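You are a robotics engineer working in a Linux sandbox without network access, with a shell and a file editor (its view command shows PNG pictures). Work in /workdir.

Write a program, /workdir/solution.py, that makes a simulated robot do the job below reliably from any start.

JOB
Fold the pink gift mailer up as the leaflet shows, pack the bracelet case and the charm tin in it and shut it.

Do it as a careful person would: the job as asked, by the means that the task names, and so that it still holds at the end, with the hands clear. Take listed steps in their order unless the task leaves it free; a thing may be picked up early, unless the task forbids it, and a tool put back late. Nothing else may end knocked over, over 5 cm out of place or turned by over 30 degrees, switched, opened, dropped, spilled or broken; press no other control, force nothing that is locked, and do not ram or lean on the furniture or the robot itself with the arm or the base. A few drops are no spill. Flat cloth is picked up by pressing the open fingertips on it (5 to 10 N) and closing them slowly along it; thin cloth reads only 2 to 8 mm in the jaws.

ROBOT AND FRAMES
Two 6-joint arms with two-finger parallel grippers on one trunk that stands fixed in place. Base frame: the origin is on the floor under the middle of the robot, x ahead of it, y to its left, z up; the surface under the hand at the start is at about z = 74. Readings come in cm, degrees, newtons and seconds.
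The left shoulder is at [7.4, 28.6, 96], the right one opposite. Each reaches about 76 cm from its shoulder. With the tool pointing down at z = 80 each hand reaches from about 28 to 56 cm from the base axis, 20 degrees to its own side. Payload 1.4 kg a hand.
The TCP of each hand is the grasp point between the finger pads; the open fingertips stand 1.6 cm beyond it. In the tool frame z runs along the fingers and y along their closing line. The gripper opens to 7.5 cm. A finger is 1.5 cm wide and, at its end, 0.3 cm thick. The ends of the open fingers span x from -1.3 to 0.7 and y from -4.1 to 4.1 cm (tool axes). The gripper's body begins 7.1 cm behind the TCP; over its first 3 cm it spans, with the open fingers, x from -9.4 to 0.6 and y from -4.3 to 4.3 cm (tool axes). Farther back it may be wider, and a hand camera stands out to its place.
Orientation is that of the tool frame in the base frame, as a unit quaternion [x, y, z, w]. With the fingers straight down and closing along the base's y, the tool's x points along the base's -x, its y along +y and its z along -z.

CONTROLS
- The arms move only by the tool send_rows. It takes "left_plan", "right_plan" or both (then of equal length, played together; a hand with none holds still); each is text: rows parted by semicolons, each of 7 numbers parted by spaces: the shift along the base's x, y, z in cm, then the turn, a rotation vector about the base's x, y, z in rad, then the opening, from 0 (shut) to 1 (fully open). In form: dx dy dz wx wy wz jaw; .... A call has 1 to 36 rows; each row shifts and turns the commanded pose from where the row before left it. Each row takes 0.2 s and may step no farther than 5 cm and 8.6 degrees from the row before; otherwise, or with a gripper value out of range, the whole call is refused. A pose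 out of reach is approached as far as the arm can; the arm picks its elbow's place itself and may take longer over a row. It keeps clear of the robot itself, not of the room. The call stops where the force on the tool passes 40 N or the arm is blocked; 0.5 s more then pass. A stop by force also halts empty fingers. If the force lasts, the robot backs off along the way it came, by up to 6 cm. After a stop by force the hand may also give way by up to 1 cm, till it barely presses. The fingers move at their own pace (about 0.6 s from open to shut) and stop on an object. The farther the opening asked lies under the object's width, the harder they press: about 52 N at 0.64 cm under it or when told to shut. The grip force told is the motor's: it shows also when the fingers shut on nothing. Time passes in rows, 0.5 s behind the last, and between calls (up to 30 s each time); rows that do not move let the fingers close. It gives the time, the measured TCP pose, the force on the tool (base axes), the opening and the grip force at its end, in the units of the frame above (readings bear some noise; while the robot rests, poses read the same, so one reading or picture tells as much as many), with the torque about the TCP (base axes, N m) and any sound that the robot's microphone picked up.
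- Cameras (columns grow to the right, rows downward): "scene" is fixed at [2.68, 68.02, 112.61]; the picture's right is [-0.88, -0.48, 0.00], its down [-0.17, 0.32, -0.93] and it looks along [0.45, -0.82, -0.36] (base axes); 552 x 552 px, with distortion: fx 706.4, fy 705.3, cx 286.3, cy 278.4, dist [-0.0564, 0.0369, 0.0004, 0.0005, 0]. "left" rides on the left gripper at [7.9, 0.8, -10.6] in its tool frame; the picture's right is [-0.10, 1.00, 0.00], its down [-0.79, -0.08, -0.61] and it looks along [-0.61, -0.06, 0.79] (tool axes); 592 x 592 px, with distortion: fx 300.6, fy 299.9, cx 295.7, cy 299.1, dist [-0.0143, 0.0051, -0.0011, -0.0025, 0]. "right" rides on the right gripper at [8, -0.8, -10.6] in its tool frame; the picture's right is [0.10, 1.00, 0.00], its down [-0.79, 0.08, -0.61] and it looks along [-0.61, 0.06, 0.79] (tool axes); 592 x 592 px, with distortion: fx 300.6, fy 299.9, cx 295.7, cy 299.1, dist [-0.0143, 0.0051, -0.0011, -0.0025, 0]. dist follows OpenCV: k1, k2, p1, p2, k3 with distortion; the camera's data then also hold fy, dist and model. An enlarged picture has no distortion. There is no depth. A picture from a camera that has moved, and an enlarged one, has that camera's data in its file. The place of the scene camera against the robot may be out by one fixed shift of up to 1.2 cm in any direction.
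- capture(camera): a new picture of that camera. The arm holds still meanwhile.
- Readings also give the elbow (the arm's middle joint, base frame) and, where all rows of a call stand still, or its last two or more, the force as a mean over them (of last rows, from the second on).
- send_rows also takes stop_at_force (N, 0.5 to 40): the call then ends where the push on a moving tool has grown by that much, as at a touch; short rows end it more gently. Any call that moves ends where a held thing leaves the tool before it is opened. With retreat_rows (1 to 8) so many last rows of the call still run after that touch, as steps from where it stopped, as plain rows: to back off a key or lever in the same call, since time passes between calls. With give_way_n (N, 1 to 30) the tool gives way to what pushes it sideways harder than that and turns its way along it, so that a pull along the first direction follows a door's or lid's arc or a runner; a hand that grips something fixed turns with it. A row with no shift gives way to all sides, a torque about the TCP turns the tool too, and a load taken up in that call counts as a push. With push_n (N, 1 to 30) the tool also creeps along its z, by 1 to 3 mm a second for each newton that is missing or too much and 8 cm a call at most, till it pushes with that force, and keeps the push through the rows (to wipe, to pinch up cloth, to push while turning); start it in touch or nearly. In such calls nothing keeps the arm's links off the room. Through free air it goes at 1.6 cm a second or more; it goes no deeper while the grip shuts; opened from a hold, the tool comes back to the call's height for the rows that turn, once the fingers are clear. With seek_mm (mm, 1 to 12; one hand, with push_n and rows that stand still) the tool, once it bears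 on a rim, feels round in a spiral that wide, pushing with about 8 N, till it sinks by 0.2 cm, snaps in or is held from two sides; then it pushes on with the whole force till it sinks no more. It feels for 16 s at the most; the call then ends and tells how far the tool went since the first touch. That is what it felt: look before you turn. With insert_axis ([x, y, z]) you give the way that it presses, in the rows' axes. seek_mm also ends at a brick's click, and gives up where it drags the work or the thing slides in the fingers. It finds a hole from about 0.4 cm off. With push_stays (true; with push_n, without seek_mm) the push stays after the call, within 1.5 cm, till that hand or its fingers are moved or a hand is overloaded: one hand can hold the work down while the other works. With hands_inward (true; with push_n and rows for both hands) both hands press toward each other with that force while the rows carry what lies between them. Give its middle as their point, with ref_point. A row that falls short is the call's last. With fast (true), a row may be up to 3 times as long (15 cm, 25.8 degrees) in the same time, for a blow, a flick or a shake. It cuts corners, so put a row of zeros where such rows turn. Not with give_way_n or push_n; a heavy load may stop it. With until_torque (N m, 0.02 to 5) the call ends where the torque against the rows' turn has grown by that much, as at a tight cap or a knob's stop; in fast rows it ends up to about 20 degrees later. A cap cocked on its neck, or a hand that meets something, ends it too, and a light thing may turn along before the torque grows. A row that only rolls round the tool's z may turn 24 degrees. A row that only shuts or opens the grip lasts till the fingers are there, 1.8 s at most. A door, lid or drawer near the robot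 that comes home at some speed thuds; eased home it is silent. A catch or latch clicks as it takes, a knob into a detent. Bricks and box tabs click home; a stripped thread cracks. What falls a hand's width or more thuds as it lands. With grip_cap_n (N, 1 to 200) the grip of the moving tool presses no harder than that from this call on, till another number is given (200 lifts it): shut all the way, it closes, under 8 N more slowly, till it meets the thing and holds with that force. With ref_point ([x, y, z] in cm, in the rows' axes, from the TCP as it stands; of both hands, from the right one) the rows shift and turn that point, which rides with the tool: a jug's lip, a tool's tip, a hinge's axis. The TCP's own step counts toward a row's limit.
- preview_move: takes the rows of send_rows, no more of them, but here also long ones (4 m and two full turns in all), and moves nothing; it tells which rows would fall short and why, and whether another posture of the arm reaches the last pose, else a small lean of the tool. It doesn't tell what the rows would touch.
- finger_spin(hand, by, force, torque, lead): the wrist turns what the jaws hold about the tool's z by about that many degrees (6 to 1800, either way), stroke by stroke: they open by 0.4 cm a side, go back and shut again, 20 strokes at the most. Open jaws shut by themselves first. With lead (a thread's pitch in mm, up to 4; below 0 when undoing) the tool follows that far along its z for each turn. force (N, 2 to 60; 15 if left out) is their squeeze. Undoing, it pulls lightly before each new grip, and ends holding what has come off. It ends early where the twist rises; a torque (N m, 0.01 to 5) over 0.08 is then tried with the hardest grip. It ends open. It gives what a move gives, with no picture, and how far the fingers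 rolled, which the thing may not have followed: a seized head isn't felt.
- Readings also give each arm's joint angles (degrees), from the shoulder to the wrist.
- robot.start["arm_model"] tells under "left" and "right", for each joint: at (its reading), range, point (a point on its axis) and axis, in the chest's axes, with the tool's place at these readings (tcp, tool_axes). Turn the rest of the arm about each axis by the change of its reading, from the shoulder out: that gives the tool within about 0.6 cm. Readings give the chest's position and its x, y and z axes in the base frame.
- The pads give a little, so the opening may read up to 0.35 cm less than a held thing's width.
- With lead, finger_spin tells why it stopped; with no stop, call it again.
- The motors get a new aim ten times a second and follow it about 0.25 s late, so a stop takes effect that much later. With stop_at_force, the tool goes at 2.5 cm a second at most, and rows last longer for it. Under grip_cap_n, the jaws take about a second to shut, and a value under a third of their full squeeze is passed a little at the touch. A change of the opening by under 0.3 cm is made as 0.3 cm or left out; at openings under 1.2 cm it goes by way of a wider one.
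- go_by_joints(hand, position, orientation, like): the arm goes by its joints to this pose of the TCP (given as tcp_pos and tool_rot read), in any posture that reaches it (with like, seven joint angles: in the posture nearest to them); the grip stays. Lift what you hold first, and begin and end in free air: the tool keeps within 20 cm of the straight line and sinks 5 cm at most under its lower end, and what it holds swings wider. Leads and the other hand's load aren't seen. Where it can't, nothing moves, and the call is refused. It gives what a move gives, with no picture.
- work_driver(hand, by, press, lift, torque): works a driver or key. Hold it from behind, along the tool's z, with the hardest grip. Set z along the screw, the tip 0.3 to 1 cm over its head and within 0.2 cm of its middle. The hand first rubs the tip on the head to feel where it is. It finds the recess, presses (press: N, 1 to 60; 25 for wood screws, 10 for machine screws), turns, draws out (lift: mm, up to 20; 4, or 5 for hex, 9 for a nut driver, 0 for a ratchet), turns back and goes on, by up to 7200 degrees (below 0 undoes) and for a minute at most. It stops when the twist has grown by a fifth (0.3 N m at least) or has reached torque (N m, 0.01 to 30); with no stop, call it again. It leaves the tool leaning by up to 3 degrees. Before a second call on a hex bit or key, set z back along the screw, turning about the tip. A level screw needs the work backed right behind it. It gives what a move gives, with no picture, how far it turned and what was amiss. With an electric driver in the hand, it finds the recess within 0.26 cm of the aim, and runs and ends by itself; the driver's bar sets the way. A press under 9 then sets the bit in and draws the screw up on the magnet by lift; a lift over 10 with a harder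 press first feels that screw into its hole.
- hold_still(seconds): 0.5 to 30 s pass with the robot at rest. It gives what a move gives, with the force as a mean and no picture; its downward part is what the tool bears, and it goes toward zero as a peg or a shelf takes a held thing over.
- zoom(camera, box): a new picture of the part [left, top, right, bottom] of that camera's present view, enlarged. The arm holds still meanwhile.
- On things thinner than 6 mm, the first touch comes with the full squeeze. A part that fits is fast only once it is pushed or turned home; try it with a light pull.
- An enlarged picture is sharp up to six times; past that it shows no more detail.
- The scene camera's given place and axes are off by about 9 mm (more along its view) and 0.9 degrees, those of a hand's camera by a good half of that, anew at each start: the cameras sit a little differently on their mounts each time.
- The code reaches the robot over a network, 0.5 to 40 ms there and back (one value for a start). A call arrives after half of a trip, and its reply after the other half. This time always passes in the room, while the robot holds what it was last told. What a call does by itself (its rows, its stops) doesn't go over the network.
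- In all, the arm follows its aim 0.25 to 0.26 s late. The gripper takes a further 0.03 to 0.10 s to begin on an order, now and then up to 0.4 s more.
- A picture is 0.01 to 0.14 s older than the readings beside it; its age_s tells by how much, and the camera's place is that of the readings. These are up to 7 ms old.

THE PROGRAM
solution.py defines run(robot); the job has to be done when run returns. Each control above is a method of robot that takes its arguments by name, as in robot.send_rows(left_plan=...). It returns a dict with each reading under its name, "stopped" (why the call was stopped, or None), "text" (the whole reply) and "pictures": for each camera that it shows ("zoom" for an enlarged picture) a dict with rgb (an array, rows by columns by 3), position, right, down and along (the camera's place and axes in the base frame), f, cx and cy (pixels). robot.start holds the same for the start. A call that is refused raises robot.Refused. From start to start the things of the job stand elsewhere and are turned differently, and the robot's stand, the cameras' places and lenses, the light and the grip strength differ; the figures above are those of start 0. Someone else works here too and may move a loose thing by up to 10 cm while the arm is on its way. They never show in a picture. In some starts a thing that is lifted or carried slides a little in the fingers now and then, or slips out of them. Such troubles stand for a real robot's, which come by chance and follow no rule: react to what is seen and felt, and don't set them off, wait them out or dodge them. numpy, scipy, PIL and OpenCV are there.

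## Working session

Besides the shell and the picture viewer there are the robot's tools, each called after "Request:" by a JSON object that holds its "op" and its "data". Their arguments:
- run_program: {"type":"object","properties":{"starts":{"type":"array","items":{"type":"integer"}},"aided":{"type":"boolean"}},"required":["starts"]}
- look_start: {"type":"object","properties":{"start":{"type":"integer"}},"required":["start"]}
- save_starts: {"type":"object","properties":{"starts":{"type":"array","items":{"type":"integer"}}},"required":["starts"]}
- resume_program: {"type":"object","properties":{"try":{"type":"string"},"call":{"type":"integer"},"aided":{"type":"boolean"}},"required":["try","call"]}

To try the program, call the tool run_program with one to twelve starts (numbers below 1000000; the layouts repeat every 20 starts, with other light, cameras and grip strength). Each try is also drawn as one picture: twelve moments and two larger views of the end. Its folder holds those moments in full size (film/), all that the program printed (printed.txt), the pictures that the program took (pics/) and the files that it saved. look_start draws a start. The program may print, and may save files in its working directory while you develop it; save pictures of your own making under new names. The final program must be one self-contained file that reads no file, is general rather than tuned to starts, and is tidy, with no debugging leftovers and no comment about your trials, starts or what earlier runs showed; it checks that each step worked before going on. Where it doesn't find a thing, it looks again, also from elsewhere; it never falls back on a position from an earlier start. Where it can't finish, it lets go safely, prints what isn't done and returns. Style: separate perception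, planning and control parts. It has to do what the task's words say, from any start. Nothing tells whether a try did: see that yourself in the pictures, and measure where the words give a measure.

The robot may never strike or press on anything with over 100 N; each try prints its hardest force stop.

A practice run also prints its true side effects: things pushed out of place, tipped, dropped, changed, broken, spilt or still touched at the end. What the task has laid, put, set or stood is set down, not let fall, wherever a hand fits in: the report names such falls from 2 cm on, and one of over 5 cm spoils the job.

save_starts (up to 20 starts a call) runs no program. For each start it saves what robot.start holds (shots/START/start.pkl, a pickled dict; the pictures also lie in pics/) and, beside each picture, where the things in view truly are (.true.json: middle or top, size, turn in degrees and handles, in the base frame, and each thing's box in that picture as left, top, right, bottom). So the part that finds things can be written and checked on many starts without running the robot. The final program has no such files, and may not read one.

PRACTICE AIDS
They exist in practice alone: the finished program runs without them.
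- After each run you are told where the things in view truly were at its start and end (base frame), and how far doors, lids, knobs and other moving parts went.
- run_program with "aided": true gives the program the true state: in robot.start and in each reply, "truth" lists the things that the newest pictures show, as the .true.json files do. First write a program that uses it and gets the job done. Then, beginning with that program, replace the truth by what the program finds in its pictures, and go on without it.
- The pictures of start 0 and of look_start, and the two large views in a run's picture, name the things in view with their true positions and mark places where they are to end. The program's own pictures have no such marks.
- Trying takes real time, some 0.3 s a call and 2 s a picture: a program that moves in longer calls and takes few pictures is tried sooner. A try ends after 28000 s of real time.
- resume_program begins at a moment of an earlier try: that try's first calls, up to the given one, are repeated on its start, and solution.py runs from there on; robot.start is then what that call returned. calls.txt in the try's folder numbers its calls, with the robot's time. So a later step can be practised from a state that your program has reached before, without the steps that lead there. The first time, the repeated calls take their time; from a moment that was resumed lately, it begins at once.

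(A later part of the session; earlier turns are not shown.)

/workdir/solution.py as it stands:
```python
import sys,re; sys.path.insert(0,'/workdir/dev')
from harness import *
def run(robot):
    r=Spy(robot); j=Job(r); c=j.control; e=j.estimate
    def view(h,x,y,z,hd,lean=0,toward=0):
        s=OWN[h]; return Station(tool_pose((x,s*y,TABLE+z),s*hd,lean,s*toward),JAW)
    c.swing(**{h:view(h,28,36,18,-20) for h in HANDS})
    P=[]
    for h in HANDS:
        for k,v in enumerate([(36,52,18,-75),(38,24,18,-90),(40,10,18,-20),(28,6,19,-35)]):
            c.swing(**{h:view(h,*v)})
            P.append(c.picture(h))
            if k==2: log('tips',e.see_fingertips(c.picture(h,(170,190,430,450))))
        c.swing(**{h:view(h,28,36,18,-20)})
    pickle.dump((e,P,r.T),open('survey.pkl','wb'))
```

```bash
cd /workdir; for k in 037 038 039 040 041; do echo "== $k"; sed -n '/^def run/,$p' runs/${k}_start14/solution.py | head -48 | cut -c1-220; done | head -150
```

```text
== 037
def run(robot):
    j,c,r=job_from(robot,'/workdir/runs/036_start14/ck_top.pkl')
    def look(t): c.picture('scene'); sync(c); show(c,t)
    h='left'
    def mid(x,z,jaw,lean=0): return j.at((x,7.3,z),0,lean,0,jaw)
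    def top(z,push=0,y=7.7): return j.at((-5.5,y,z),-45,45,-105,0,(0,-push*0.2,-push))
    look('start')
    c.move('right',top(6.5),step=0.5); j.note('press','right')
    for p in (6,12,18,24,30):
        c.move('right',top(6.2,p),step=0.5,rest=1); j.note('press%d'%p,'right')
        if c.force('right')[2]>28: break
    c.picture('scene',(200,230,420,450))
    for jaw in (1.7,2.2,1.2,0.8,1.3):
        c.move(h,mid(0,1.8,jaw),rest=4); show(c,'jaw','left','right')
    c.move('right',top(6.5),top(9)); j.note('off',h)
    c.grip(h,2.5,rows=4); j.note('open',h)
    c.grip(h,6,rows=4); j.note('open',h)
    c.move('right',top(11).shifted((0,-8,0)))
    j.rise(h); j.note('free',h)
    look('end')
    checkpoint(j,c,'front')
== 038
def run(robot):
    j,c,r=job_from(robot,'/workdir/runs/036_start14/ck_top.pkl')
    def look(t): c.picture('scene'); sync(c); show(c,t)
    h='left'
    def mid(x,z,jaw,lean=0): return j.at((x,7.3,z),0,lean,0,jaw)
    def top(z,push=0,y=7.7): return j.at((-5.5,y,z),-45,45,-105,0,(0,-push*0.2,-push))
    look('start')
    c.move(h,mid(0,1.8,0.2),rest=5,grip_cap_n=10); show(c,'jaw','left')
    c.move('right',top(6.5),step=0.5); j.note('press','right')
    for p in (6,12,18,24,30):
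        c.move('right',top(6.2,p),step=0.5,rest=1); j.note('press%d'%p,'right')
        if c.force('right')[2]>28: break
    c.picture('scene',(200,230,420,450))
    for jaw,cap in ((1.7,60),(2.2,60),(0.2,10),(0.2,30),(1.3,60)):
        c.move(h,mid(0,1.8,jaw),rest=5,grip_cap_n=cap); show(c,'jaw','left','right')
    c.move('right',top(6.5),top(9)); j.note('off',h)
    c.grip(h,2.5,rows=4); j.note('open',h)
    c.grip(h,6,rows=4); j.note('open',h)
    c.move('right',top(11).shifted((0,-8,0)))
    j.rise(h); j.note('free',h)
    look('end')
    checkpoint(j,c,'front')
== 039
def run(robot):
    j,c,r=job_from(robot,'/workdir/runs/038_start14/ck_front.pkl')
    def look(t): c.picture('scene'); sync(c); show(c,t)
    look('start')
    far,near,flap=Crease(WING_X,-22,0,4.9),Crease(-WING_X,-22,180,4.9),Crease(0,FLAP_Y,-90,4.78)
    for cr,hd in ((far,90),(near,90),(flap,0)):
        j.lift_edge('right',cr,hd); look('lift')
    checkpoint(j,c,'lifted')
    j.come_over('right',j.at((15,-22,3),90,32,-90))
    j.hold_down('left',0,-16,-90,36,90,18); look('held')
    j.fold_over('right',far,90,32,-90,10,152); look('far')
    j.fold_over('right',near,90,32,-90,10,152); look('near')
    j.fold_over('right',flap,0,25,-90,10,110); look('flap')
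    j.rise('right'); j.rise('left'); look('end')
    checkpoint(j,c,'wings')
== 040
def run(robot):
    j,c,r=job_from(robot,'/workdir/runs/039_start14/ck_lifted.pkl')
    def look(t): c.picture('scene'); sync(c); show(c,t)
    look('start')
    far,near=Crease(WING_X,-22,0,4.9),Crease(-WING_X,-22,180,4.9)
    hand='right'; heading=90
    def info(tag,crease):
        T=c.pose(hand); o=c.estimate.floor[:3,:3]@crease.out
        roll=np.degrees(np.arcsin(T[:3,2]@o)); tq=np.array(c.reading[hand+'_ft_torque'])@np.cross(EZ,o)
        show(c,'%s roll%.1f tq%.2f'%(tag,roll,tq),hand)
    for crease,first in ((near,-3),(near,-6),(far,-6),(far,-9),(near,-9)):
        inset = (JAW - crease.width) * 0.65
        inner = -np.sign(vec(-sin(heading), cos(heading), 0) @ crease.out)
        def pinch(roll, gap, press, jaw, height=0.0):
            return j.at(crease.point(-inset, CARD + height), heading, roll, crease.bearing + 180, jaw, (0, 0, -press), fingertip(inner, gap))
        log('---',crease.bearing,first)
        j.come_over(hand, pinch(first, JAW, 0, JAW), 74+5); c.move(hand, pinch(first, JAW, 0, JAW, 1.6)); info('over',crease)
        lift=c.bear_down(hand, pinch(first, JAW, 22, JAW)); info('down%.1f'%lift,crease)
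        lift=c.press_along(hand,[pinch(first,6.5,22,5.3)]*5,lift,chunk=5,grip_cap_n=12); info('shut',crease)
        for roll in (0,4,8,12):
            lift=c.press_along(hand,[pinch(roll,6.45,22,5.2)],lift); info('r%d'%roll,crease)
        c.move(hand,pinch(12,6.45,22,JAW,lift),pinch(5,JAW,0,JAW,2),step=0.8)
== 041
def run(robot):
    j,c,r=job_from(robot,'/workdir/runs/038_start14/ck_front.pkl')
    def look(t): c.picture('scene'); sync(c); show(c,t)
    look('start')
    far,near,flap=Crease(WING_X,-22,0,4.9),Crease(-WING_X,-22,180,4.9),Crease(0,FLAP_Y,-90,4.78)
    for cr,hd in ((far,90),(near,90),(flap,0)):
        for tilt in (-3,-5,-1.5):
            ok=j.lift_edge('right',cr,hd,tilt); look('lift')
            if ok: break
    checkpoint(j,c,'lifted')
    j.come_over('right',j.at((15,-22,3),90,32,-90))
    j.hold_down('left',0,-16,-90,36,90,18); show(c,'hold','left'); look('held')
    j.fold_over('right',far,90,32,-90,15,162); look('far')
    j.fold_over('right',near,90,32,-90,15,162); look('near')
    j.fold_over('right',flap,0,25,-90,15,115); look('flap')
    j.rise('right'); j.rise('left'); look('end')
    checkpoint(j,c,'wings')
```

```bash
cd /workdir; for k in 034 035 036; do echo "== $k"; sed -n '/^def run/,$p' runs/${k}_start14/solution.py | cut -c1-220; cut -c1-150 runs/${k}_start14/log.txt | head -40; done; echo; cut -c1-170 runs/038_start14/log.txt
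```

```text
== 034
def run(robot):
    j,c,r=job_from(robot,'/workdir/runs/032_start14/ck_stall.pkl')
    def look(t): c.picture('scene'); sync(c); show(c,t)
    h='left'
    def finger(y,z,lean,gap=0.0,sq=0.0): return j.at((0,y,z),0,lean,90,gap-sq,ref=fingertip(-1,gap))
    def arc(slope,extra=0.0,sq=0):
        lean=np.interp(slope,(130,180,270),(48,30,0)); rad=np.interp(slope,(204,270),(4.3,3.6))
        cen=vec(np.interp(slope,(180,270),(7.3,7.0)),np.interp(slope,(180,270),(6.3,5.85)))
        spot=cen+rad*vec(cos(slope),sin(slope))+0.3*vec(sin(slope),-cos(slope))
        gap=(7.95-spot[0])/cos(lean)-0.24+extra
        return finger(*spot,lean,np.clip(gap,3 if slope<180 else 0,7.5),sq)
    look('start')
    for s in (220,236,250,260):
        c.move(h,arc(s,0.9),step=0.7); j.note('arc%d'%s,h)
    def mid(z,jaw,lean=0): return j.at((0,7.35,z),0,lean,90,jaw)
    c.move(h,mid(2.5,1.3),rest=3,grip_cap_n=8); j.note('near',h)
    checkpoint(j,c,'near')
    c.move(h,mid(2.5,0.3),rest=5); j.note('pinch',h)
    for z in (1.8,1.2,0.7):
        c.move(h,mid(z,0.3),step=0.5); j.note('slide',h)
    if r.ang()['roll']<80:
      for cap in (5,15):
        c.move(h,mid(0.7,1.4),rest=2,grip_cap_n=cap); c.move(h,mid(4,1.4),step=1); j.note('up',h)
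        c.move(h,mid(4,0.3),rest=5); j.note('pinch',h)
        for z in (3,2,1):
            c.move(h,mid(z,0.3),step=0.5); j.note('slide',h)
        if r.ang()['roll']>80: break
    c.grip(h,2.5,rows=4); j.note('open',h)
    c.grip(h,6,rows=4); j.note('open',h)
    j.rise(h); j.note('free',h)
    st=c.station['right']; c.move('right',Station(st.pose,3).shifted(0.8*EZ),rest=3); c.move('right',c.station['right'].shifted(vec(0,-3,9))); j.note('right off',h)
    look('end')
    checkpoint(j,c,'front')
#167 start  box 39.4 3.7 74.1 y-1 t0 | F=90 R=34 I=67 fS=81 fFE=94 fBE=83 nS=90 nFE=90 nBE=82
#168 arc220[ 1.  1. 14.]  l[-0.2  3.   4.7] lag[-0.2 -0.8  1.1] F[-5.  3.  9.] w4.90 g1 | R=28 I=85 fFE=92
#169 arc236[ 1.  2. 13.]  l[-0.2  3.7  4.1] lag[-0.2 -0.9  1.2] F[-5.  3. 12.] w4.15 g9 | R=24 I=98 fS=82 fFE=91
#170 arc250[ 2.  1. 14.]  l[-0.2  4.4  3.7] lag[-0.2 -1.1  1.2] F[-3.  2. 14.] w3.50 g27 | F=89 R=25 I=107 fFE=90
#171 arc260[ 1.  0. 14.]  l[-0.2  5.   3.4] lag[-0.2 -1.1  1.1] F[-3.  2. 13.] w2.92 g29 | R=30 I=111 fS=84
#172 near[ 0. -0. 14.]  l[-0.1  6.6  3.1] lag[-0.1 -0.8  0.6] F[-5.  2.  8.] w2.73 g3 | R=36 fS=85
CHECKPOINT near call 172
#173 pinch[ 1.  0. 14.]  l[-0.1  6.8  2.8] lag[-0.1 -0.5  0.3] F[ 2. -1.  4.] w2.25 g4 | R=39 I=118 fS=86
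#174 slide[ 1.  0. 14.]  l[-0.1  6.9  2.2] lag[-0.1 -0.4  0.4] F[ 4. -3.  4.] w1.98 g3 | F=90 I=124
#175 slide[ 0. -1. 14.]  l[-0.1  7.   1.8] lag[-0.1 -0.3  0.6] F[-2.  1.  8.] w1.88 g4 | R=43
#176 slide[ 1.  0. 14.]  l[-0.2  7.1  1.2] lag[-0.2 -0.2  0.5] F[ 3. -2.  6.] w1.75 g3 | R=46
#178 up[-0.  0. 13.]  l[0.1 7.2 3.5] lag[ 0.1 -0.2 -0.5] F[ 0. -1.  0.] w1.70 g4 box 39.4 3.8 74.5 y-1 t3 | R=43 I=122 fS=87 nS=92 nW=1
#179 pinch[ 0. -0. 13.]  l[0.1 7.2 3.7] lag[ 0.1 -0.2 -0.3] F[ 0. -1. -0.] w1.68 g3 box 39.4 3.8 74.5 y-1 t2 | R=42
#180 slide[ 0. -0. 12.]  l[0.1 7.1 3.3] lag[ 0.1 -0.2  0.3] F[-1. -1.  2.] w1.68 g3 box 39.4 3.8 74.3 y-1 t1 | 
#181 slide[-0. -0. 13.]  l[0.2 7.1 2.6] lag[ 0.2 -0.2  0.6] F[ 1. -1.  6.] w1.68 g3 box 39.4 3.8 74.1 y-1 t0 | I=124 nS=90
#182 slide[-0. -1. 14.]  l[0.  7.1 1.6] lag[ 0.  -0.2  0.6] F[-0. -1.  6.] w1.70 g3 | R=45
  STOP 183 stopped in row 3 (left hand): the held thing left the tool; the commanded pose is now the  [0.8, -1.1, 1.1] [-0.3, -0.9, 4.5]
#185 up[-0. -2. 16.]  l[0.2 7.3 3.5] lag[ 0.2 -0.1 -0.5] F[ 1. -1. -6.] w1.45 g3 box 39.4 3.8 74.6 y-1 t3 | R=48 I=122 nS=92
#186 pinch[-1. -2. 17.]  l[0.1 7.4 3.5] lag[ 0.1  0.1 -0.5] F[ 1. -1. -7.] w0.93 g16 | R=55 I=123
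#187 slide[-0. -2. 15.]  l[0.2 7.4 3.2] lag[0.2 0.1 0.2] F[ 1. -0.  3.] w0.90 g15 box 39.5 3.8 74.5 y-1 t2 | R=57 I=122
#188 slide[ 1. -1. 15.]  l[0.3 7.4 2.7] lag[0.3 0.  0.7] F[ 1. -1. 13.] w0.88 g14 box 39.5 3.8 74.1 y-1 t0 | R=59 I=121
#189 slide[ 0. -1. 16.]  l[0.1 7.4 2. ] lag[0.1 0.1 1. ] F[ 1.  1. 18.] w0.90 g16 | 
#190 open[-1. -2. 15.]  l[0.1 7.3 1.2] lag[ 0.1 -0.1  0.2] F[-0. -0.  5.] w2.50 g1 | R=51 I=116 nS=90
#191 open[-1. -3. 15.]  l[0.  7.2 1. ] lag[ 0.  -0.1  0. ] F[-5.  2.  2.] w6.03 g1 | F=88 R=42 I=104
#192 free[-1. -1. 14.]  l[0.3 7.1 9. ] lag[ 0.3 -0.2 -0.4] F[ 1. -1. -2.] w6.00 g0 | F=52 R=31 I=74 fS=81 fFE=86 nFE=88
#194 right off[-0.  1. -3.]  l[-0.1  7.3  9.1] lag[-0.1 -0.  -0.3] F[ 1. -0. -2.] w6.00 g0 box 39.6 3.8 74.1 y0 t0 | nS=80 nBE=74
#195 end  | 
CHECKPOINT front call 195
== 035
def run(robot):
    j,c,r=job_from(robot,'/workdir/runs/034_start14/ck_near.pkl')
    def look(t): c.picture('scene'); sync(c); show(c,t)
    h='left'
    def mid(x,z,jaw,lean=0): return j.at((x,7.3,z),0,lean,0,jaw)
    look('start')
    c.move(h,mid(0,1.8,1.25),rest=4,grip_cap_n=60,step=0.6); j.note('near',h)
    c.move(h,mid(-4.5,3.0,1.25,24),step=0.6); j.note('lean',h)
    c.picture('scene',(200,230,420,450))
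    for z in (2.5,2.0,1.6,1.2,0.8,0.4,0.0,-0.4):
        c.move(h,mid(-4.5,z,1.25,24),step=0.5); j.note('press',h)
        if c.force(h)[2]>28: break
    c.picture('scene',(200,230,420,450))
    c.move(h,mid(-4.5,z,0.8,24),rest=4); j.note('pinch',h)
    c.move(h,mid(-4.5,z,1.5,24),rest=4); j.note('loose',h)
    c.move(h,mid(-4.5,z,1.0,24),rest=4); j.note('pinch',h)
    c.move(h,mid(-4.5,3,1.4,24)); j.note('off',h)
    c.grip(h,2.5,rows=4); j.note('open',h)
    c.grip(h,6,rows=4); j.note('open',h)
    j.rise(h); j.note('free',h)
    st=c.station['right']; c.move('right',Station(st.pose,3).shifted(0.8*EZ),rest=3); c.move('right',c.station['right'].shifted(vec(0,0,8))); j.note('right off',h)
    look('end')
    checkpoint(j,c,'front')
#173 start  box 39.4 3.7 74.1 y-1 t0 | F=89 R=37 I=111 fS=85 fFE=90 fBE=83 nS=90 nFE=90 nBE=82
  STOP 174 stopped in row 6 (left hand): the held thing left the tool; the commanded pose is now the  [-0.4, -0.1, 1.3] [-0.5, -1.3, 5.7]
#175 near[-0. -5. 16.]  l[-0.2  7.3  1.9] lag[-0.2 -0.   0.1] F[ 5. -3.  2.] w1.27 g2 | F=90 R=52 I=122 fS=88
#176 lean[-0. -3. 16.]  l[-1.8  7.2  2. ] lag[ 2.7 -0.1 -1. ] F[3. 2. 6.] w1.30 g4 box 39.4 3.8 74.1 y0 t0 | 
#178 press[-0. -3. 16.]  l[-1.8  7.2  1.9] lag[ 2.7 -0.1 -0.6] F[ 7. -0. 11.] w1.30 g4 | 
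#179 press[-0. -2. 16.]  l[-2.   7.3  1.8] lag[ 2.5 -0.  -0.2] F[ 6.  1. 15.] w1.30 g4 | 
#180 press[ 0. -3. 16.]  l[-2.1  7.3  1.8] lag[ 2.4 -0.   0.2] F[ 1.  2. 20.] w1.30 g4 | 
#181 press[-1. -3. 16.]  l[-2.1  7.3  1.7] lag[2.4 0.  0.5] F[ 3.  3. 25.] w1.30 g4 | 
#182 press[-1. -3. 16.]  l[-2.3  7.3  1.4] lag[2.2 0.  0.6] F[ 7.  2. 25.] w1.30 g4 | 
#183 press[-0. -4. 16.]  l[-2.3  7.4  1.3] lag[2.2 0.1 0.9] F[ 6.  2. 30.] w1.30 g4 | 
#185 pinch[-0. -3. 16.]  l[-2.3  7.5  1.3] lag[2.2 0.2 0.9] F[ 7.  2. 30.] w0.95 g20 | R=58
#186 loose[-0. -3. 16.]  l[-2.5  7.3  1.4] lag[2. 0. 1.] F[ 8.  3. 29.] w1.50 g0 | R=52 I=120
#187 pinch[-0. -3. 16.]  l[-2.5  7.4  1.4] lag[2.  0.1 1. ] F[ 4.  3. 30.] w1.15 g8 | R=53 I=122 fS=89
#188 off[-1. -3. 17.]  l[-2.4  7.1  2.3] lag[ 2.1 -0.2 -0.7] F[6. 1. 7.] w1.35 g0 | R=50 fS=92
#189 open[-1. -2. 16.]  l[-3.7  6.8  2.8] lag[ 0.8 -0.5 -0.2] F[1. 1. 4.] w2.48 g1 | F=89 R=44 I=112 fS=90
#190 open[-0. -2. 16.]  l[-4.2  7.   3. ] lag[ 0.3 -0.3  0. ] F[-1.  0.  3.] w6.00 g1 | F=86 R=40 I=100
#191 free[-0. -2. 17.]  l[-4.3  7.1  8.8] lag[ 0.2 -0.2 -0.6] F[ 1. -1. -2.] w5.97 g0 | F=52 R=30 I=72 fS=81 fFE=86 nFE=88
#193 right off[ 0.  1. -3.]  l[-4.5  7.1  9. ] lag[ 0.  -0.2 -0.4] F[ 1.  0. -3.] w5.97 g0 box 39.8 3.8 74.1 y-1 t0 | nS=80 nBE=72
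#194 end  | 
CHECKPOINT front call 194
== 036
def run(robot):
    j,c,r=job_from(robot,'/workdir/runs/034_start14/ck_near.pkl')
    def look(t): c.picture('scene'); sync(c); show(c,t)
    h='left'
    def mid(x,z,jaw,lean=0): return j.at((x,7.3,z),0,lean,0,jaw)
    look('start')
    c.move(h,mid(0,1.8,1.25),rest=4,grip_cap_n=60,step=0.6); j.note('near',h)
    st=c.station['right']; c.move('right',Station(st.pose,3).shifted(0.8*EZ),rest=3); c.move('right',c.station['right'].shifted(vec(0,0,8))); j.note('right off',h)
    def top(z,push=0): return j.at((-5.5,7.9,z),-45,45,-105,0,(0,0,-push))
    c.swing(right=top(11).shifted((0,-6,0))); c.move('right',top(8))
    checkpoint(j,c,'top')
    for z in (7.0,6.5,6.1,5.7,5.3,4.9,4.5,4.1,3.7):
        c.move('right',top(z),step=0.5); j.note('press','right')
        if c.force('right')[2]>26: break
    c.picture('scene',(200,230,420,450))
    for jaw in (1.7,2.2,1.2,0.8,1.3):
        c.move(h,mid(0,1.8,jaw),rest=4); show(c,'jaw','left','right')
    c.move('right',top(9)); j.note('off',h)
    c.grip(h,2.5,rows=4); j.note('open',h)
    c.grip(h,6,rows=4); j.note('open',h)
    c.move('right',top(11).shifted((0,-8,0)))
    j.rise(h); j.note('free',h)
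    look('end')
    checkpoint(j,c,'front')
#173 start  box 39.4 3.7 74.1 y-1 t0 | F=89 R=37 I=111 fS=85 fFE=90 fBE=83 nS=90 nFE=90 nBE=82
  STOP 174 stopped in row 6 (left hand): the held thing left the tool; the commanded pose is now the  [-0.4, -0.1, 1.3] [-0.5, -1.3, 5.7]
#175 near[-0. -5. 16.]  l[-0.2  7.3  1.9] lag[-0.2 -0.   0.1] F[ 5. -3.  2.] w1.27 g2 | F=90 R=52 I=122 fS=88
#177 right off[ 1.  0. -3.]  l[-0.2  7.2  1.9] lag[-0.2 -0.1  0.1] F[ 3. -2.  2.] w1.27 g3 | nBE=74
CHECKPOINT top call 179
#180 press[ 2. -1.  2.]  r[-6.   7.6  6.7] lag[-0.5 -0.3 -0.3] F[-0.  0.  4.] | 
#181 press[ 2. -1.  1.]  r[-5.9  7.7  6.4] lag[-0.4 -0.2 -0.1] F[-0. -2.  5.] | 
#182 press[ 2. -1.  2.]  r[-5.9  7.8  6.3] lag[-0.4 -0.1  0.2] F[-1. -3.  7.] box 39.4 3.8 74.3 y-1 t1 | B=-1
#183 press[ 2. -1.  1.]  r[-5.9  8.1  6.3] lag[-0.4  0.2  0.6] F[-2. -3.  8.] box 39.4 3.9 74.4 y-2 t2 | 
#184 press[ 1. -0.  1.]  r[-5.8  8.3  6.2] lag[-0.3  0.4  0.9] F[-3. -4. 10.] box 39.4 4.0 74.6 y-2 t3 | R=54
#185 press[2. 2. 0.]  r[-5.8  8.5  6.2] lag[-0.3  0.6  1.3] F[-4. -7. 11.] box 39.4 4.1 74.7 y-3 t4 | 
#186 press[2. 1. 1.]  r[-5.8  8.7  6.1] lag[-0.3  0.8  1.6] F[-5. -7. 12.] | R=55
#187 press[2. 2. 2.]  r[-5.8  8.9  6.1] lag[-0.3  1.   2. ] F[-3. -8. 14.] box 39.3 4.3 74.8 y-4 t5 | 
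#188 press[0. 3. 1.]  r[-5.8  9.1  6.1] lag[-0.3  1.2  2.4] F[-4. -9. 15.] box 39.3 4.4 74.9 y-4 t6 | R=57 I=120
#190 jaw  l[-0.   8.   1.8] lag[-0.   0.7 -0. ] F[-1.  3.  1.] w1.55 g3 r[-5.5  9.2  6.1] lag[0.  1.3 2.4] F[-3. -7. 13.] | I=119
#191 jaw  l[-0.   7.7  1.7] lag[-0.   0.4 -0.1] F[ 3. -0.  1.] w2.17 g2 r[-5.3  9.2  6.1] lag[0.2 1.3 2.4] F[-2. -5. 12.] box 39.3 4.4 74.9 y-4 t5 | R
#192 jaw  l[-0.   8.   1.8] lag[-0.   0.7 -0. ] F[-2.  3. -0.] w1.27 g4 r[-5.3  9.1  6.1] lag[0.2 1.2 2.4] F[-1. -6. 12.] box 39.0 4.6 74.5 y-6 t3 | R
#193 jaw  l[-0.   8.1  1.8] lag[-0.   0.8 -0. ] F[6. 1. 0.] w1.00 g15 r[-5.3  9.1  6.1] lag[0.2 1.2 2.4] F[-1. -6. 12.] box 39.0 4.6 74.4 y-6 t2 | R=6
#194 jaw  l[-0.1  8.   1.7] lag[-0.1  0.7 -0.1] F[3. 2. 0.] w1.35 g3 r[-5.3  9.2  6.1] lag[0.2 1.3 2.4] F[-1. -5. 12.] | I=117 B=-2
#195 off[-0. -0. -3.]  l[-0.1  7.6  1.8] lag[-0.1  0.3 -0. ] F[1. 1. 0.] w1.35 g2 box 39.0 4.4 74.1 y-6 t0 | R=57 I=118 B=0 L=-0
#196 open[ 0.  1. -4.]  l[-0.1  7.4  1.7] lag[-0.1  0.1 -0.1] F[ 3. -1.  0.] w2.33 g2 box 39.2 4.5 74.1 y-5 t0 | R=49 I=114
#197 open[ 1.  1. -4.]  l[-0.1  7.5  1.7] lag[-0.1  0.2 -0.1] F[ 1. -0.  0.] w6.03 g0 box 39.3 5.0 74.1 y-5 t0 | F=86 R=40 I=93 nS=87
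#199 free[ 3.  3. -4.]  l[0.3 7.2 9. ] lag[ 0.3 -0.1 -0.4] F[ 1.  0. -2.] w6.03 g0 box 39.6 3.3 74.1 y-5 t0 | F=52 R=33 I=71 fS=81 fFE=86 nS=80 nFE=86
#200 end  | 
CHECKPOINT front call 200

#180 start  box 39.4 3.7 74.1 y-1 t0 | F=90 R=52 I=121 fS=88 fFE=90? fBE=83 nS=89 nFE=90 nBE=74
#181 jaw  l[-0.1  7.3  1.8] lag[-0.1 -0.   0. ] F[-4.  2.  1.] w0.95 g8 | R=58
#182 press[-6.  3.  0.]  r[-5.9  7.5  6.4] lag[-0.4 -0.2 -0.1] F[-0. -1.  5.] box 39.6 3.7 74.2 y-1 t0 | R=59 I=120
#183 press6[-7.  4.  2.]  r[-5.9  7.5  6.1] lag[-0.4 -0.2 -0.1] F[-1. -0. 11.] | R=60
#184 press12[-6.  3.  1.]  r[-6.1  7.4  5.8] lag[-0.6 -0.3 -0.4] F[-2. -3. 16.] | I=119
#185 press18[-6.  3.  1.]  r[-6.3  7.1  5.5] lag[-0.8 -0.6 -0.7] F[-2. -2. 21.] box 39.6 3.7 74.2 y-1 t1 | 
#186 press24[-4.  3.  1.]  r[-6.5  6.9  4.9] lag[-1.  -0.8 -1.3] F[ 1.  2. 25.] box 39.6 3.7 74.2 y-1 t0 | R=61
#187 press30[-5.  2.  1.]  r[-6.5  6.8  4.6] lag[-1.  -0.9 -1.6] F[-1.  0. 28.] | R=71 I=109
  TEXT 189 heard: click, click
#189 jaw  l[-0.   7.4  1.8] lag[-0.   0.1  0. ] F[ 1. -0. -0.] w1.73 g0 r[-6.5  6.7  4.4] lag[-1.  -1.  -1.8] F[-1. -1. 29.] | R=90 I=91 fS=89
#190 jaw  l[-0.   7.4  1.8] lag[-0.   0.1  0. ] F[-0. -0. -0.] w2.23 g0 r[-6.5  6.7  4.4] lag[-1.  -1.  -1.8] F[-1. -0. 28.] | R=91 I=89
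#191 jaw  l[-0.   7.4  1.8] lag[-0.   0.1  0. ] F[ 0. -0. -0.] w0.90 g24 r[-6.5  6.7  4.4] lag[-1.  -1.  -1.8] F[-1. -0. 28.] | 
#192 jaw  l[-0.   7.4  1.8] lag[-0.   0.1  0. ] F[-0. -0. -0.] w0.88 g36 r[-6.5  6.7  4.4] lag[-1.  -1.  -1.8] F[-1. -0. 28.] | 
#193 jaw  l[-0.   7.4  1.8] lag[-0.   0.1  0. ] F[-0.  0. -0.] w1.27 g0 r[-6.5  6.7  4.4] lag[-1.  -1.  -1.8] F[-1. -1. 29.] | R=93 I=87
#194 off[-0.  1. -4.]  l[-0.   7.4  1.8] lag[-0.   0.1  0. ] F[-1. -1. -1.] w1.27 g0 | F=90 R=92
#195 open[ 0.  0. -4.]  l[-0.1  7.4  1.8] lag[-0.1  0.1  0. ] F[ 1. -1. -0.] w2.48 g0 | 
#196 open[ 0.  0. -4.]  l[-0.1  7.4  1.8] lag[-0.1  0.1  0. ] F[-0. -0. -0.] w5.97 g0 | 
#198 free[ 3.  2. -4.]  l[0.4 7.3 8.9] lag[ 0.4 -0.  -0.4] F[ 1. -0. -3.] w5.97 g0 | 
#199 end  | 
CHECKPOINT front call 199
```

```bash
cd /workdir; cut -c1-130 runs/037_start14/log.txt | head -12; for k in 032; do echo "== $k"; sed -n '/^def run/,$p' runs/${k}_start14/solution.py | cut -c1-220 | head -32; cut -c1-150 runs/${k}_start14/log.txt | head -16; done; grep -l "bear_down" runs/02[7-9]*/solution.py runs/03[01]*/solution.py;  sed -n '/^def run/,$p' runs/031_start14/solution.py | cut -c1-220 | head -22; cut -c1-150 runs/031_start14/log.txt | head -16
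```

```text
#180 start  box 39.4 3.7 74.1 y-1 t0 | F=90 R=52 I=121 fS=88 fFE=90 fBE=83 nS=89 nFE=90 nBE=74
#181 press[ 3. -1.  1.]  r[-5.9  7.5  6.4] lag[-0.4 -0.2 -0.1] F[-0. -0.  5.] | 
#182 press6[ 3. -0.  1.]  r[-5.9  7.5  6.1] lag[-0.4 -0.2 -0.1] F[-3. -3. 11.] box 39.4 3.8 74.3 y-1 t1 | R=54 B=-1
  STOP 183 stopped in row 2 (left hand): the held thing left the tool; the commanded pose is now the  [0.0, -1.0, 0.1] [-0.6, -0.8
== 032
def run(robot):
    j,c,r=job_from(robot,'/workdir/runs/026_start14/ck_ears.pkl')
    def look(t): c.picture('scene'); sync(c); show(c,t)
    look('start')
    j.come_over('left',j.at((0,21,9),0,52,90,0)); look('start')
    def grip(x,z,jaw,push=0): return j.at((-x,-2.5,z),90,32,-90,jaw,(0,0,-push))
    j.come_over('right',grip(9.3,8,4)); c.move('right',grip(9.3,1.6,4),step=2,grip_cap_n=40)
    c.move('right',grip(8.65,1.3,0),rest=5); show(c,'grip','right')
    c.bear_down('right',grip(8.65,0.3,0,15)); show(c,'down','right'); look('held')
    h='left'
    def finger(y,z,lean,gap=0.0,sq=0.0): return j.at((0,y,z),0,lean,90,gap-sq,ref=fingertip(-1,gap))
    j.come_over(h,finger(21.5,2,48)); c.move(h,finger(21.5,2,48),grip_cap_n=60)
    c.move(h,finger(20.5,0.5,48),finger(18.8,0.5,48),finger(18.0,1.6,48),step=0.6); j.note('under',h)
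    c.move(h,finger(16.6,5.7,48),finger(13,8.8,48),finger(9,10.2,48,3),step=0.8); j.note('up',h)
    checkpoint(j,c,'up')
    def arc(slope,extra=0.0,sq=0):
        lean=np.interp(slope,(130,180,270),(48,30,0)); rad=4.3
        cen=vec(np.interp(slope,(180,270),(7.3,7.0)),np.interp(slope,(180,270),(6.3,5.85)))
        spot=cen+rad*vec(cos(slope),sin(slope))+0.3*vec(sin(slope),-cos(slope))
        gap=(7.95-spot[0])/cos(lean)-0.24+extra
        return finger(*spot,lean,np.clip(gap,3 if slope<180 else 0,7.5),sq)
    for s in (115,130,145,160,172,182,190,197,204):
        c.move(h,arc(s,0.8),step=0.7); j.note('arc%d'%s,h)
    checkpoint(j,c,'stall')
    if r.ang()['far side']<86:
        c.move('right',grip(8.65,1.3,0)); c.grip('right',3,rows=4); j.note('released',h)
        c.move('right',grip(8.65,8.5,3),step=2)
        def push(x,z): return j.at((x,-3,z),90,32,-90,0)
        c.move('right',push(11.5,8.5),push(11.5,4.0),step=2.5)
        for x in (10,9.3,8.7,8.2):
            c.move('right',push(x,4.0),step=0.6); show(c,'push%.1f'%x,'right','left')
    for s in (215,228,242,256,270):
#143 start  box 39.4 3.6 74.1 y-1 t0 | I=9 fS=80 fFE=86 fBE=83 nS=80 nFE=88 nBE=82
#145 start  | 
#148 grip  r[-8.7 -2.7  1.3] lag[-0.  -0.2  0. ] F[-3. -2.  2.] w0.23 g32 box 39.3 3.8 74.2 y0 t0 | nS=89
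#152 down  r[-9.  -2.9  1. ] lag[-0.3 -0.4 -0.5] F[-1. -2. 15.] w0.23 g32 | nS=90
#153 held  | 
#156 under[-1. -3. 16.]  l[-0.1 18.8  1. ] lag[-0.1  0.8 -0.6] F[ 4.  9. -3.] box 39.4 3.8 74.1 y-1 t0 | R=2 I=13
#157 up[ 0. -2. 16.]  l[-0.   9.3  9.9] lag[-0.   0.3 -0.3] F[ 6.  3. -3.] w2.98 g0 | F=70 R=8 I=19
CHECKPOINT up call 157
#158 arc115[ 0. -2. 14.]  l[-0.1  5.9 10.2] lag[-0.1  0.1 -0.2] F[ 6.  1. -2.] w3.95 g0 | F=90 R=7 I=17 fFE=91 nFE=90
#159 arc130[-1. -2. 16.]  l[-0.1  4.7 10.2] lag[-0.1 -0.   0.4] F[-1.  3.  5.] w5.35 g0 | R=12 I=23
#160 arc145[-0. -2. 15.]  l[-0.1  3.7  9.7] lag[-0.1 -0.2  0.7] F[-4.  1.  2.] w5.97 g1 | R=18 I=29 fFE=92
#161 arc160[-1. -1. 16.]  l[-0.1  3.   8.8] lag[-0.1 -0.4  0.8] F[-7.  2.  5.] w6.28 g1 | R=29 I=31 fFE=94
#162 arc172[-1. -1. 16.]  l[-0.1  2.6  8.1] lag[-0.1 -0.5  0.9] F[0. 1. 4.] w6.30 g1 | R=37 I=33 fFE=95
#163 arc182[ 0. -1. 14.]  l[-0.1  2.4  7.3] lag[-0.1 -0.6  0.9] F[-7.  2.  4.] w6.30 g0 | R=39 I=39
#164 arc190[ 2.  2. 14.]  l[-0.1  2.4  6.7] lag[-0.1 -0.6  0.9] F[-6.  1.  4.] w6.30 g1 | R=38 I=49
#165 arc197[ 0.  1. 15.]  l[-0.1  2.4  6.1] lag[-0.1 -0.7  0.9] F[-1.  1.  5.] w6.00 g0 | R=36 I=57
def run(robot):
    j,c,r=job_from(robot,'/workdir/runs/026_start14/ck_ears.pkl')
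    def look(t): c.picture('scene'); sync(c); show(c,t)
    look('start')
    j.come_over('left',j.at((0,21,9),0,52,90,0)); look('start')
    j.hold_down('right',0,-4.5,90,34,-90,17); look('held')
    h='left'
    def finger(y,z,lean,gap=0.0,sq=0.0): return j.at((0,y,z),0,lean,90,gap-sq,ref=fingertip(-1,gap))
    j.come_over(h,finger(21.5,2,48)); c.move(h,finger(21.5,2,48),grip_cap_n=60)
    c.move(h,finger(20.5,0.5,48),finger(18.8,0.5,48),finger(18.0,1.6,48),step=0.6)
    c.move(h,finger(16,5.5,48),finger(12.5,8.2,48),finger(9,9.3,48,3),step=0.8); j.note('up',h)
    checkpoint(j,c,'up')
    y,z=9,9.3
    def servo(zs,lean,gap,Ft):
        nonlocal y,z
        for z in zs:
            F=r.ang()['front']; y+=np.clip((F-Ft)*0.12,-0.5,0.5)
            c.move(h,finger(y,z,lean,gap),step=0.7); j.note('y%.1f z%.1f'%(y,z),h)
    for y,z in ((7.3,9.2),(6.2,8.7),(5.5,8.0)):
        c.move(h,finger(y,z,42,5.5),step=0.7); j.note('y%.1f z%.1f'%(y,z),h)
    servo((7.3,6.7,6.2,5.8),32,5.8,87)
    servo((5.4,5.1,4.8,4.5),25,5.5,87)
#143 start  box 39.4 3.6 74.1 y-1 t0 | I=9 fS=80 fFE=86 fBE=83 nS=80 nFE=88 nBE=82
#145 start  | 
#150 held  | 
#154 up[ 0. -2. 20.]  l[-0.   9.2  9. ] lag[-0.   0.2 -0.3] F[ 6.  3. -2.] w2.98 g0 | F=73 R=7 I=18
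CHECKPOINT up call 154
#155 y7.3 z9.2[-0. -2. 20.]  l[-0.   7.2  9.4] lag[-0.  -0.1  0.2] F[ 0.  1. -2.] w5.55 g0 | F=86 fFE=89
#156 y6.2 z8.7[-0. -3. 19.]  l[-0.1  6.2  9. ] lag[-0.1  0.   0.3] F[1. 3. 2.] w5.53 g0 | F=91 R=8 fFE=95 nFE=95
#157 y5.5 z8.0[ 0. -3. 19.]  l[-0.1  5.4  8.6] lag[-0.1 -0.1  0.6] F[-0.  3.  6.] w5.55 g0 | F=93 R=13 I=24 fFE=106 nFE=106
#158 y6.0 z7.3[-0. -2. 19.]  l[-0.1  5.2  8.3] lag[-0.1 -0.8  1. ] F[1. 2. 3.] w5.88 g1 | R=18 I=26 fFE=109 nFE=109
#159 y6.5 z6.7[ 1. -3. 19.]  l[-0.   5.5  8. ] lag[-0.  -1.   1.3] F[ 0. -0.  8.] w5.88 g2 | fFE=107 nFE=107
#160 y7.0 z6.2[-1. -3. 21.]  l[-0.   5.9  7.8] lag[-0.  -1.1  1.6] F[-0.  1.  8.] w5.88 g2 | R=19 fS=79 fFE=104 nFE=105
#161 y7.5 z5.8[-0. -3. 19.]  l[-0.   6.6  7.2] lag[-0.  -0.9  1.4] F[-1.  1.  9.] w5.88 g1 | R=17 I=22 fFE=106 nFE=106
#162 y8.0 z5.4[-0. -4. 19.]  l[0.  6.8 6.9] lag[ 0.  -1.2  1.5] F[1. 4. 8.] w5.60 g1 | F=94 I=21 fFE=114 nFE=114
#163 y8.5 z5.1[ 0. -3. 20.]  l[0.1 7.6 6.3] lag[ 0.1 -0.9  1.2] F[ 0.  2. 10.] w5.60 g1 | F=92 R=7 I=12 fFE=100 nS=79 nFE=100
#164 y9.0 z4.8[ 0. -4. 20.]  l[0.1 7.9 6.2] lag[ 0.1 -1.1  1.4] F[ 0.  1. 11.] w5.60 g2 | F=90 fFE=90 nFE=90
#165 y9.3 z4.5[ 0. -2. 19.]  l[0.  8.  6.2] lag[ 0.  -1.3  1.7] F[-0. -0. 13.] w5.60 g2 | 
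```

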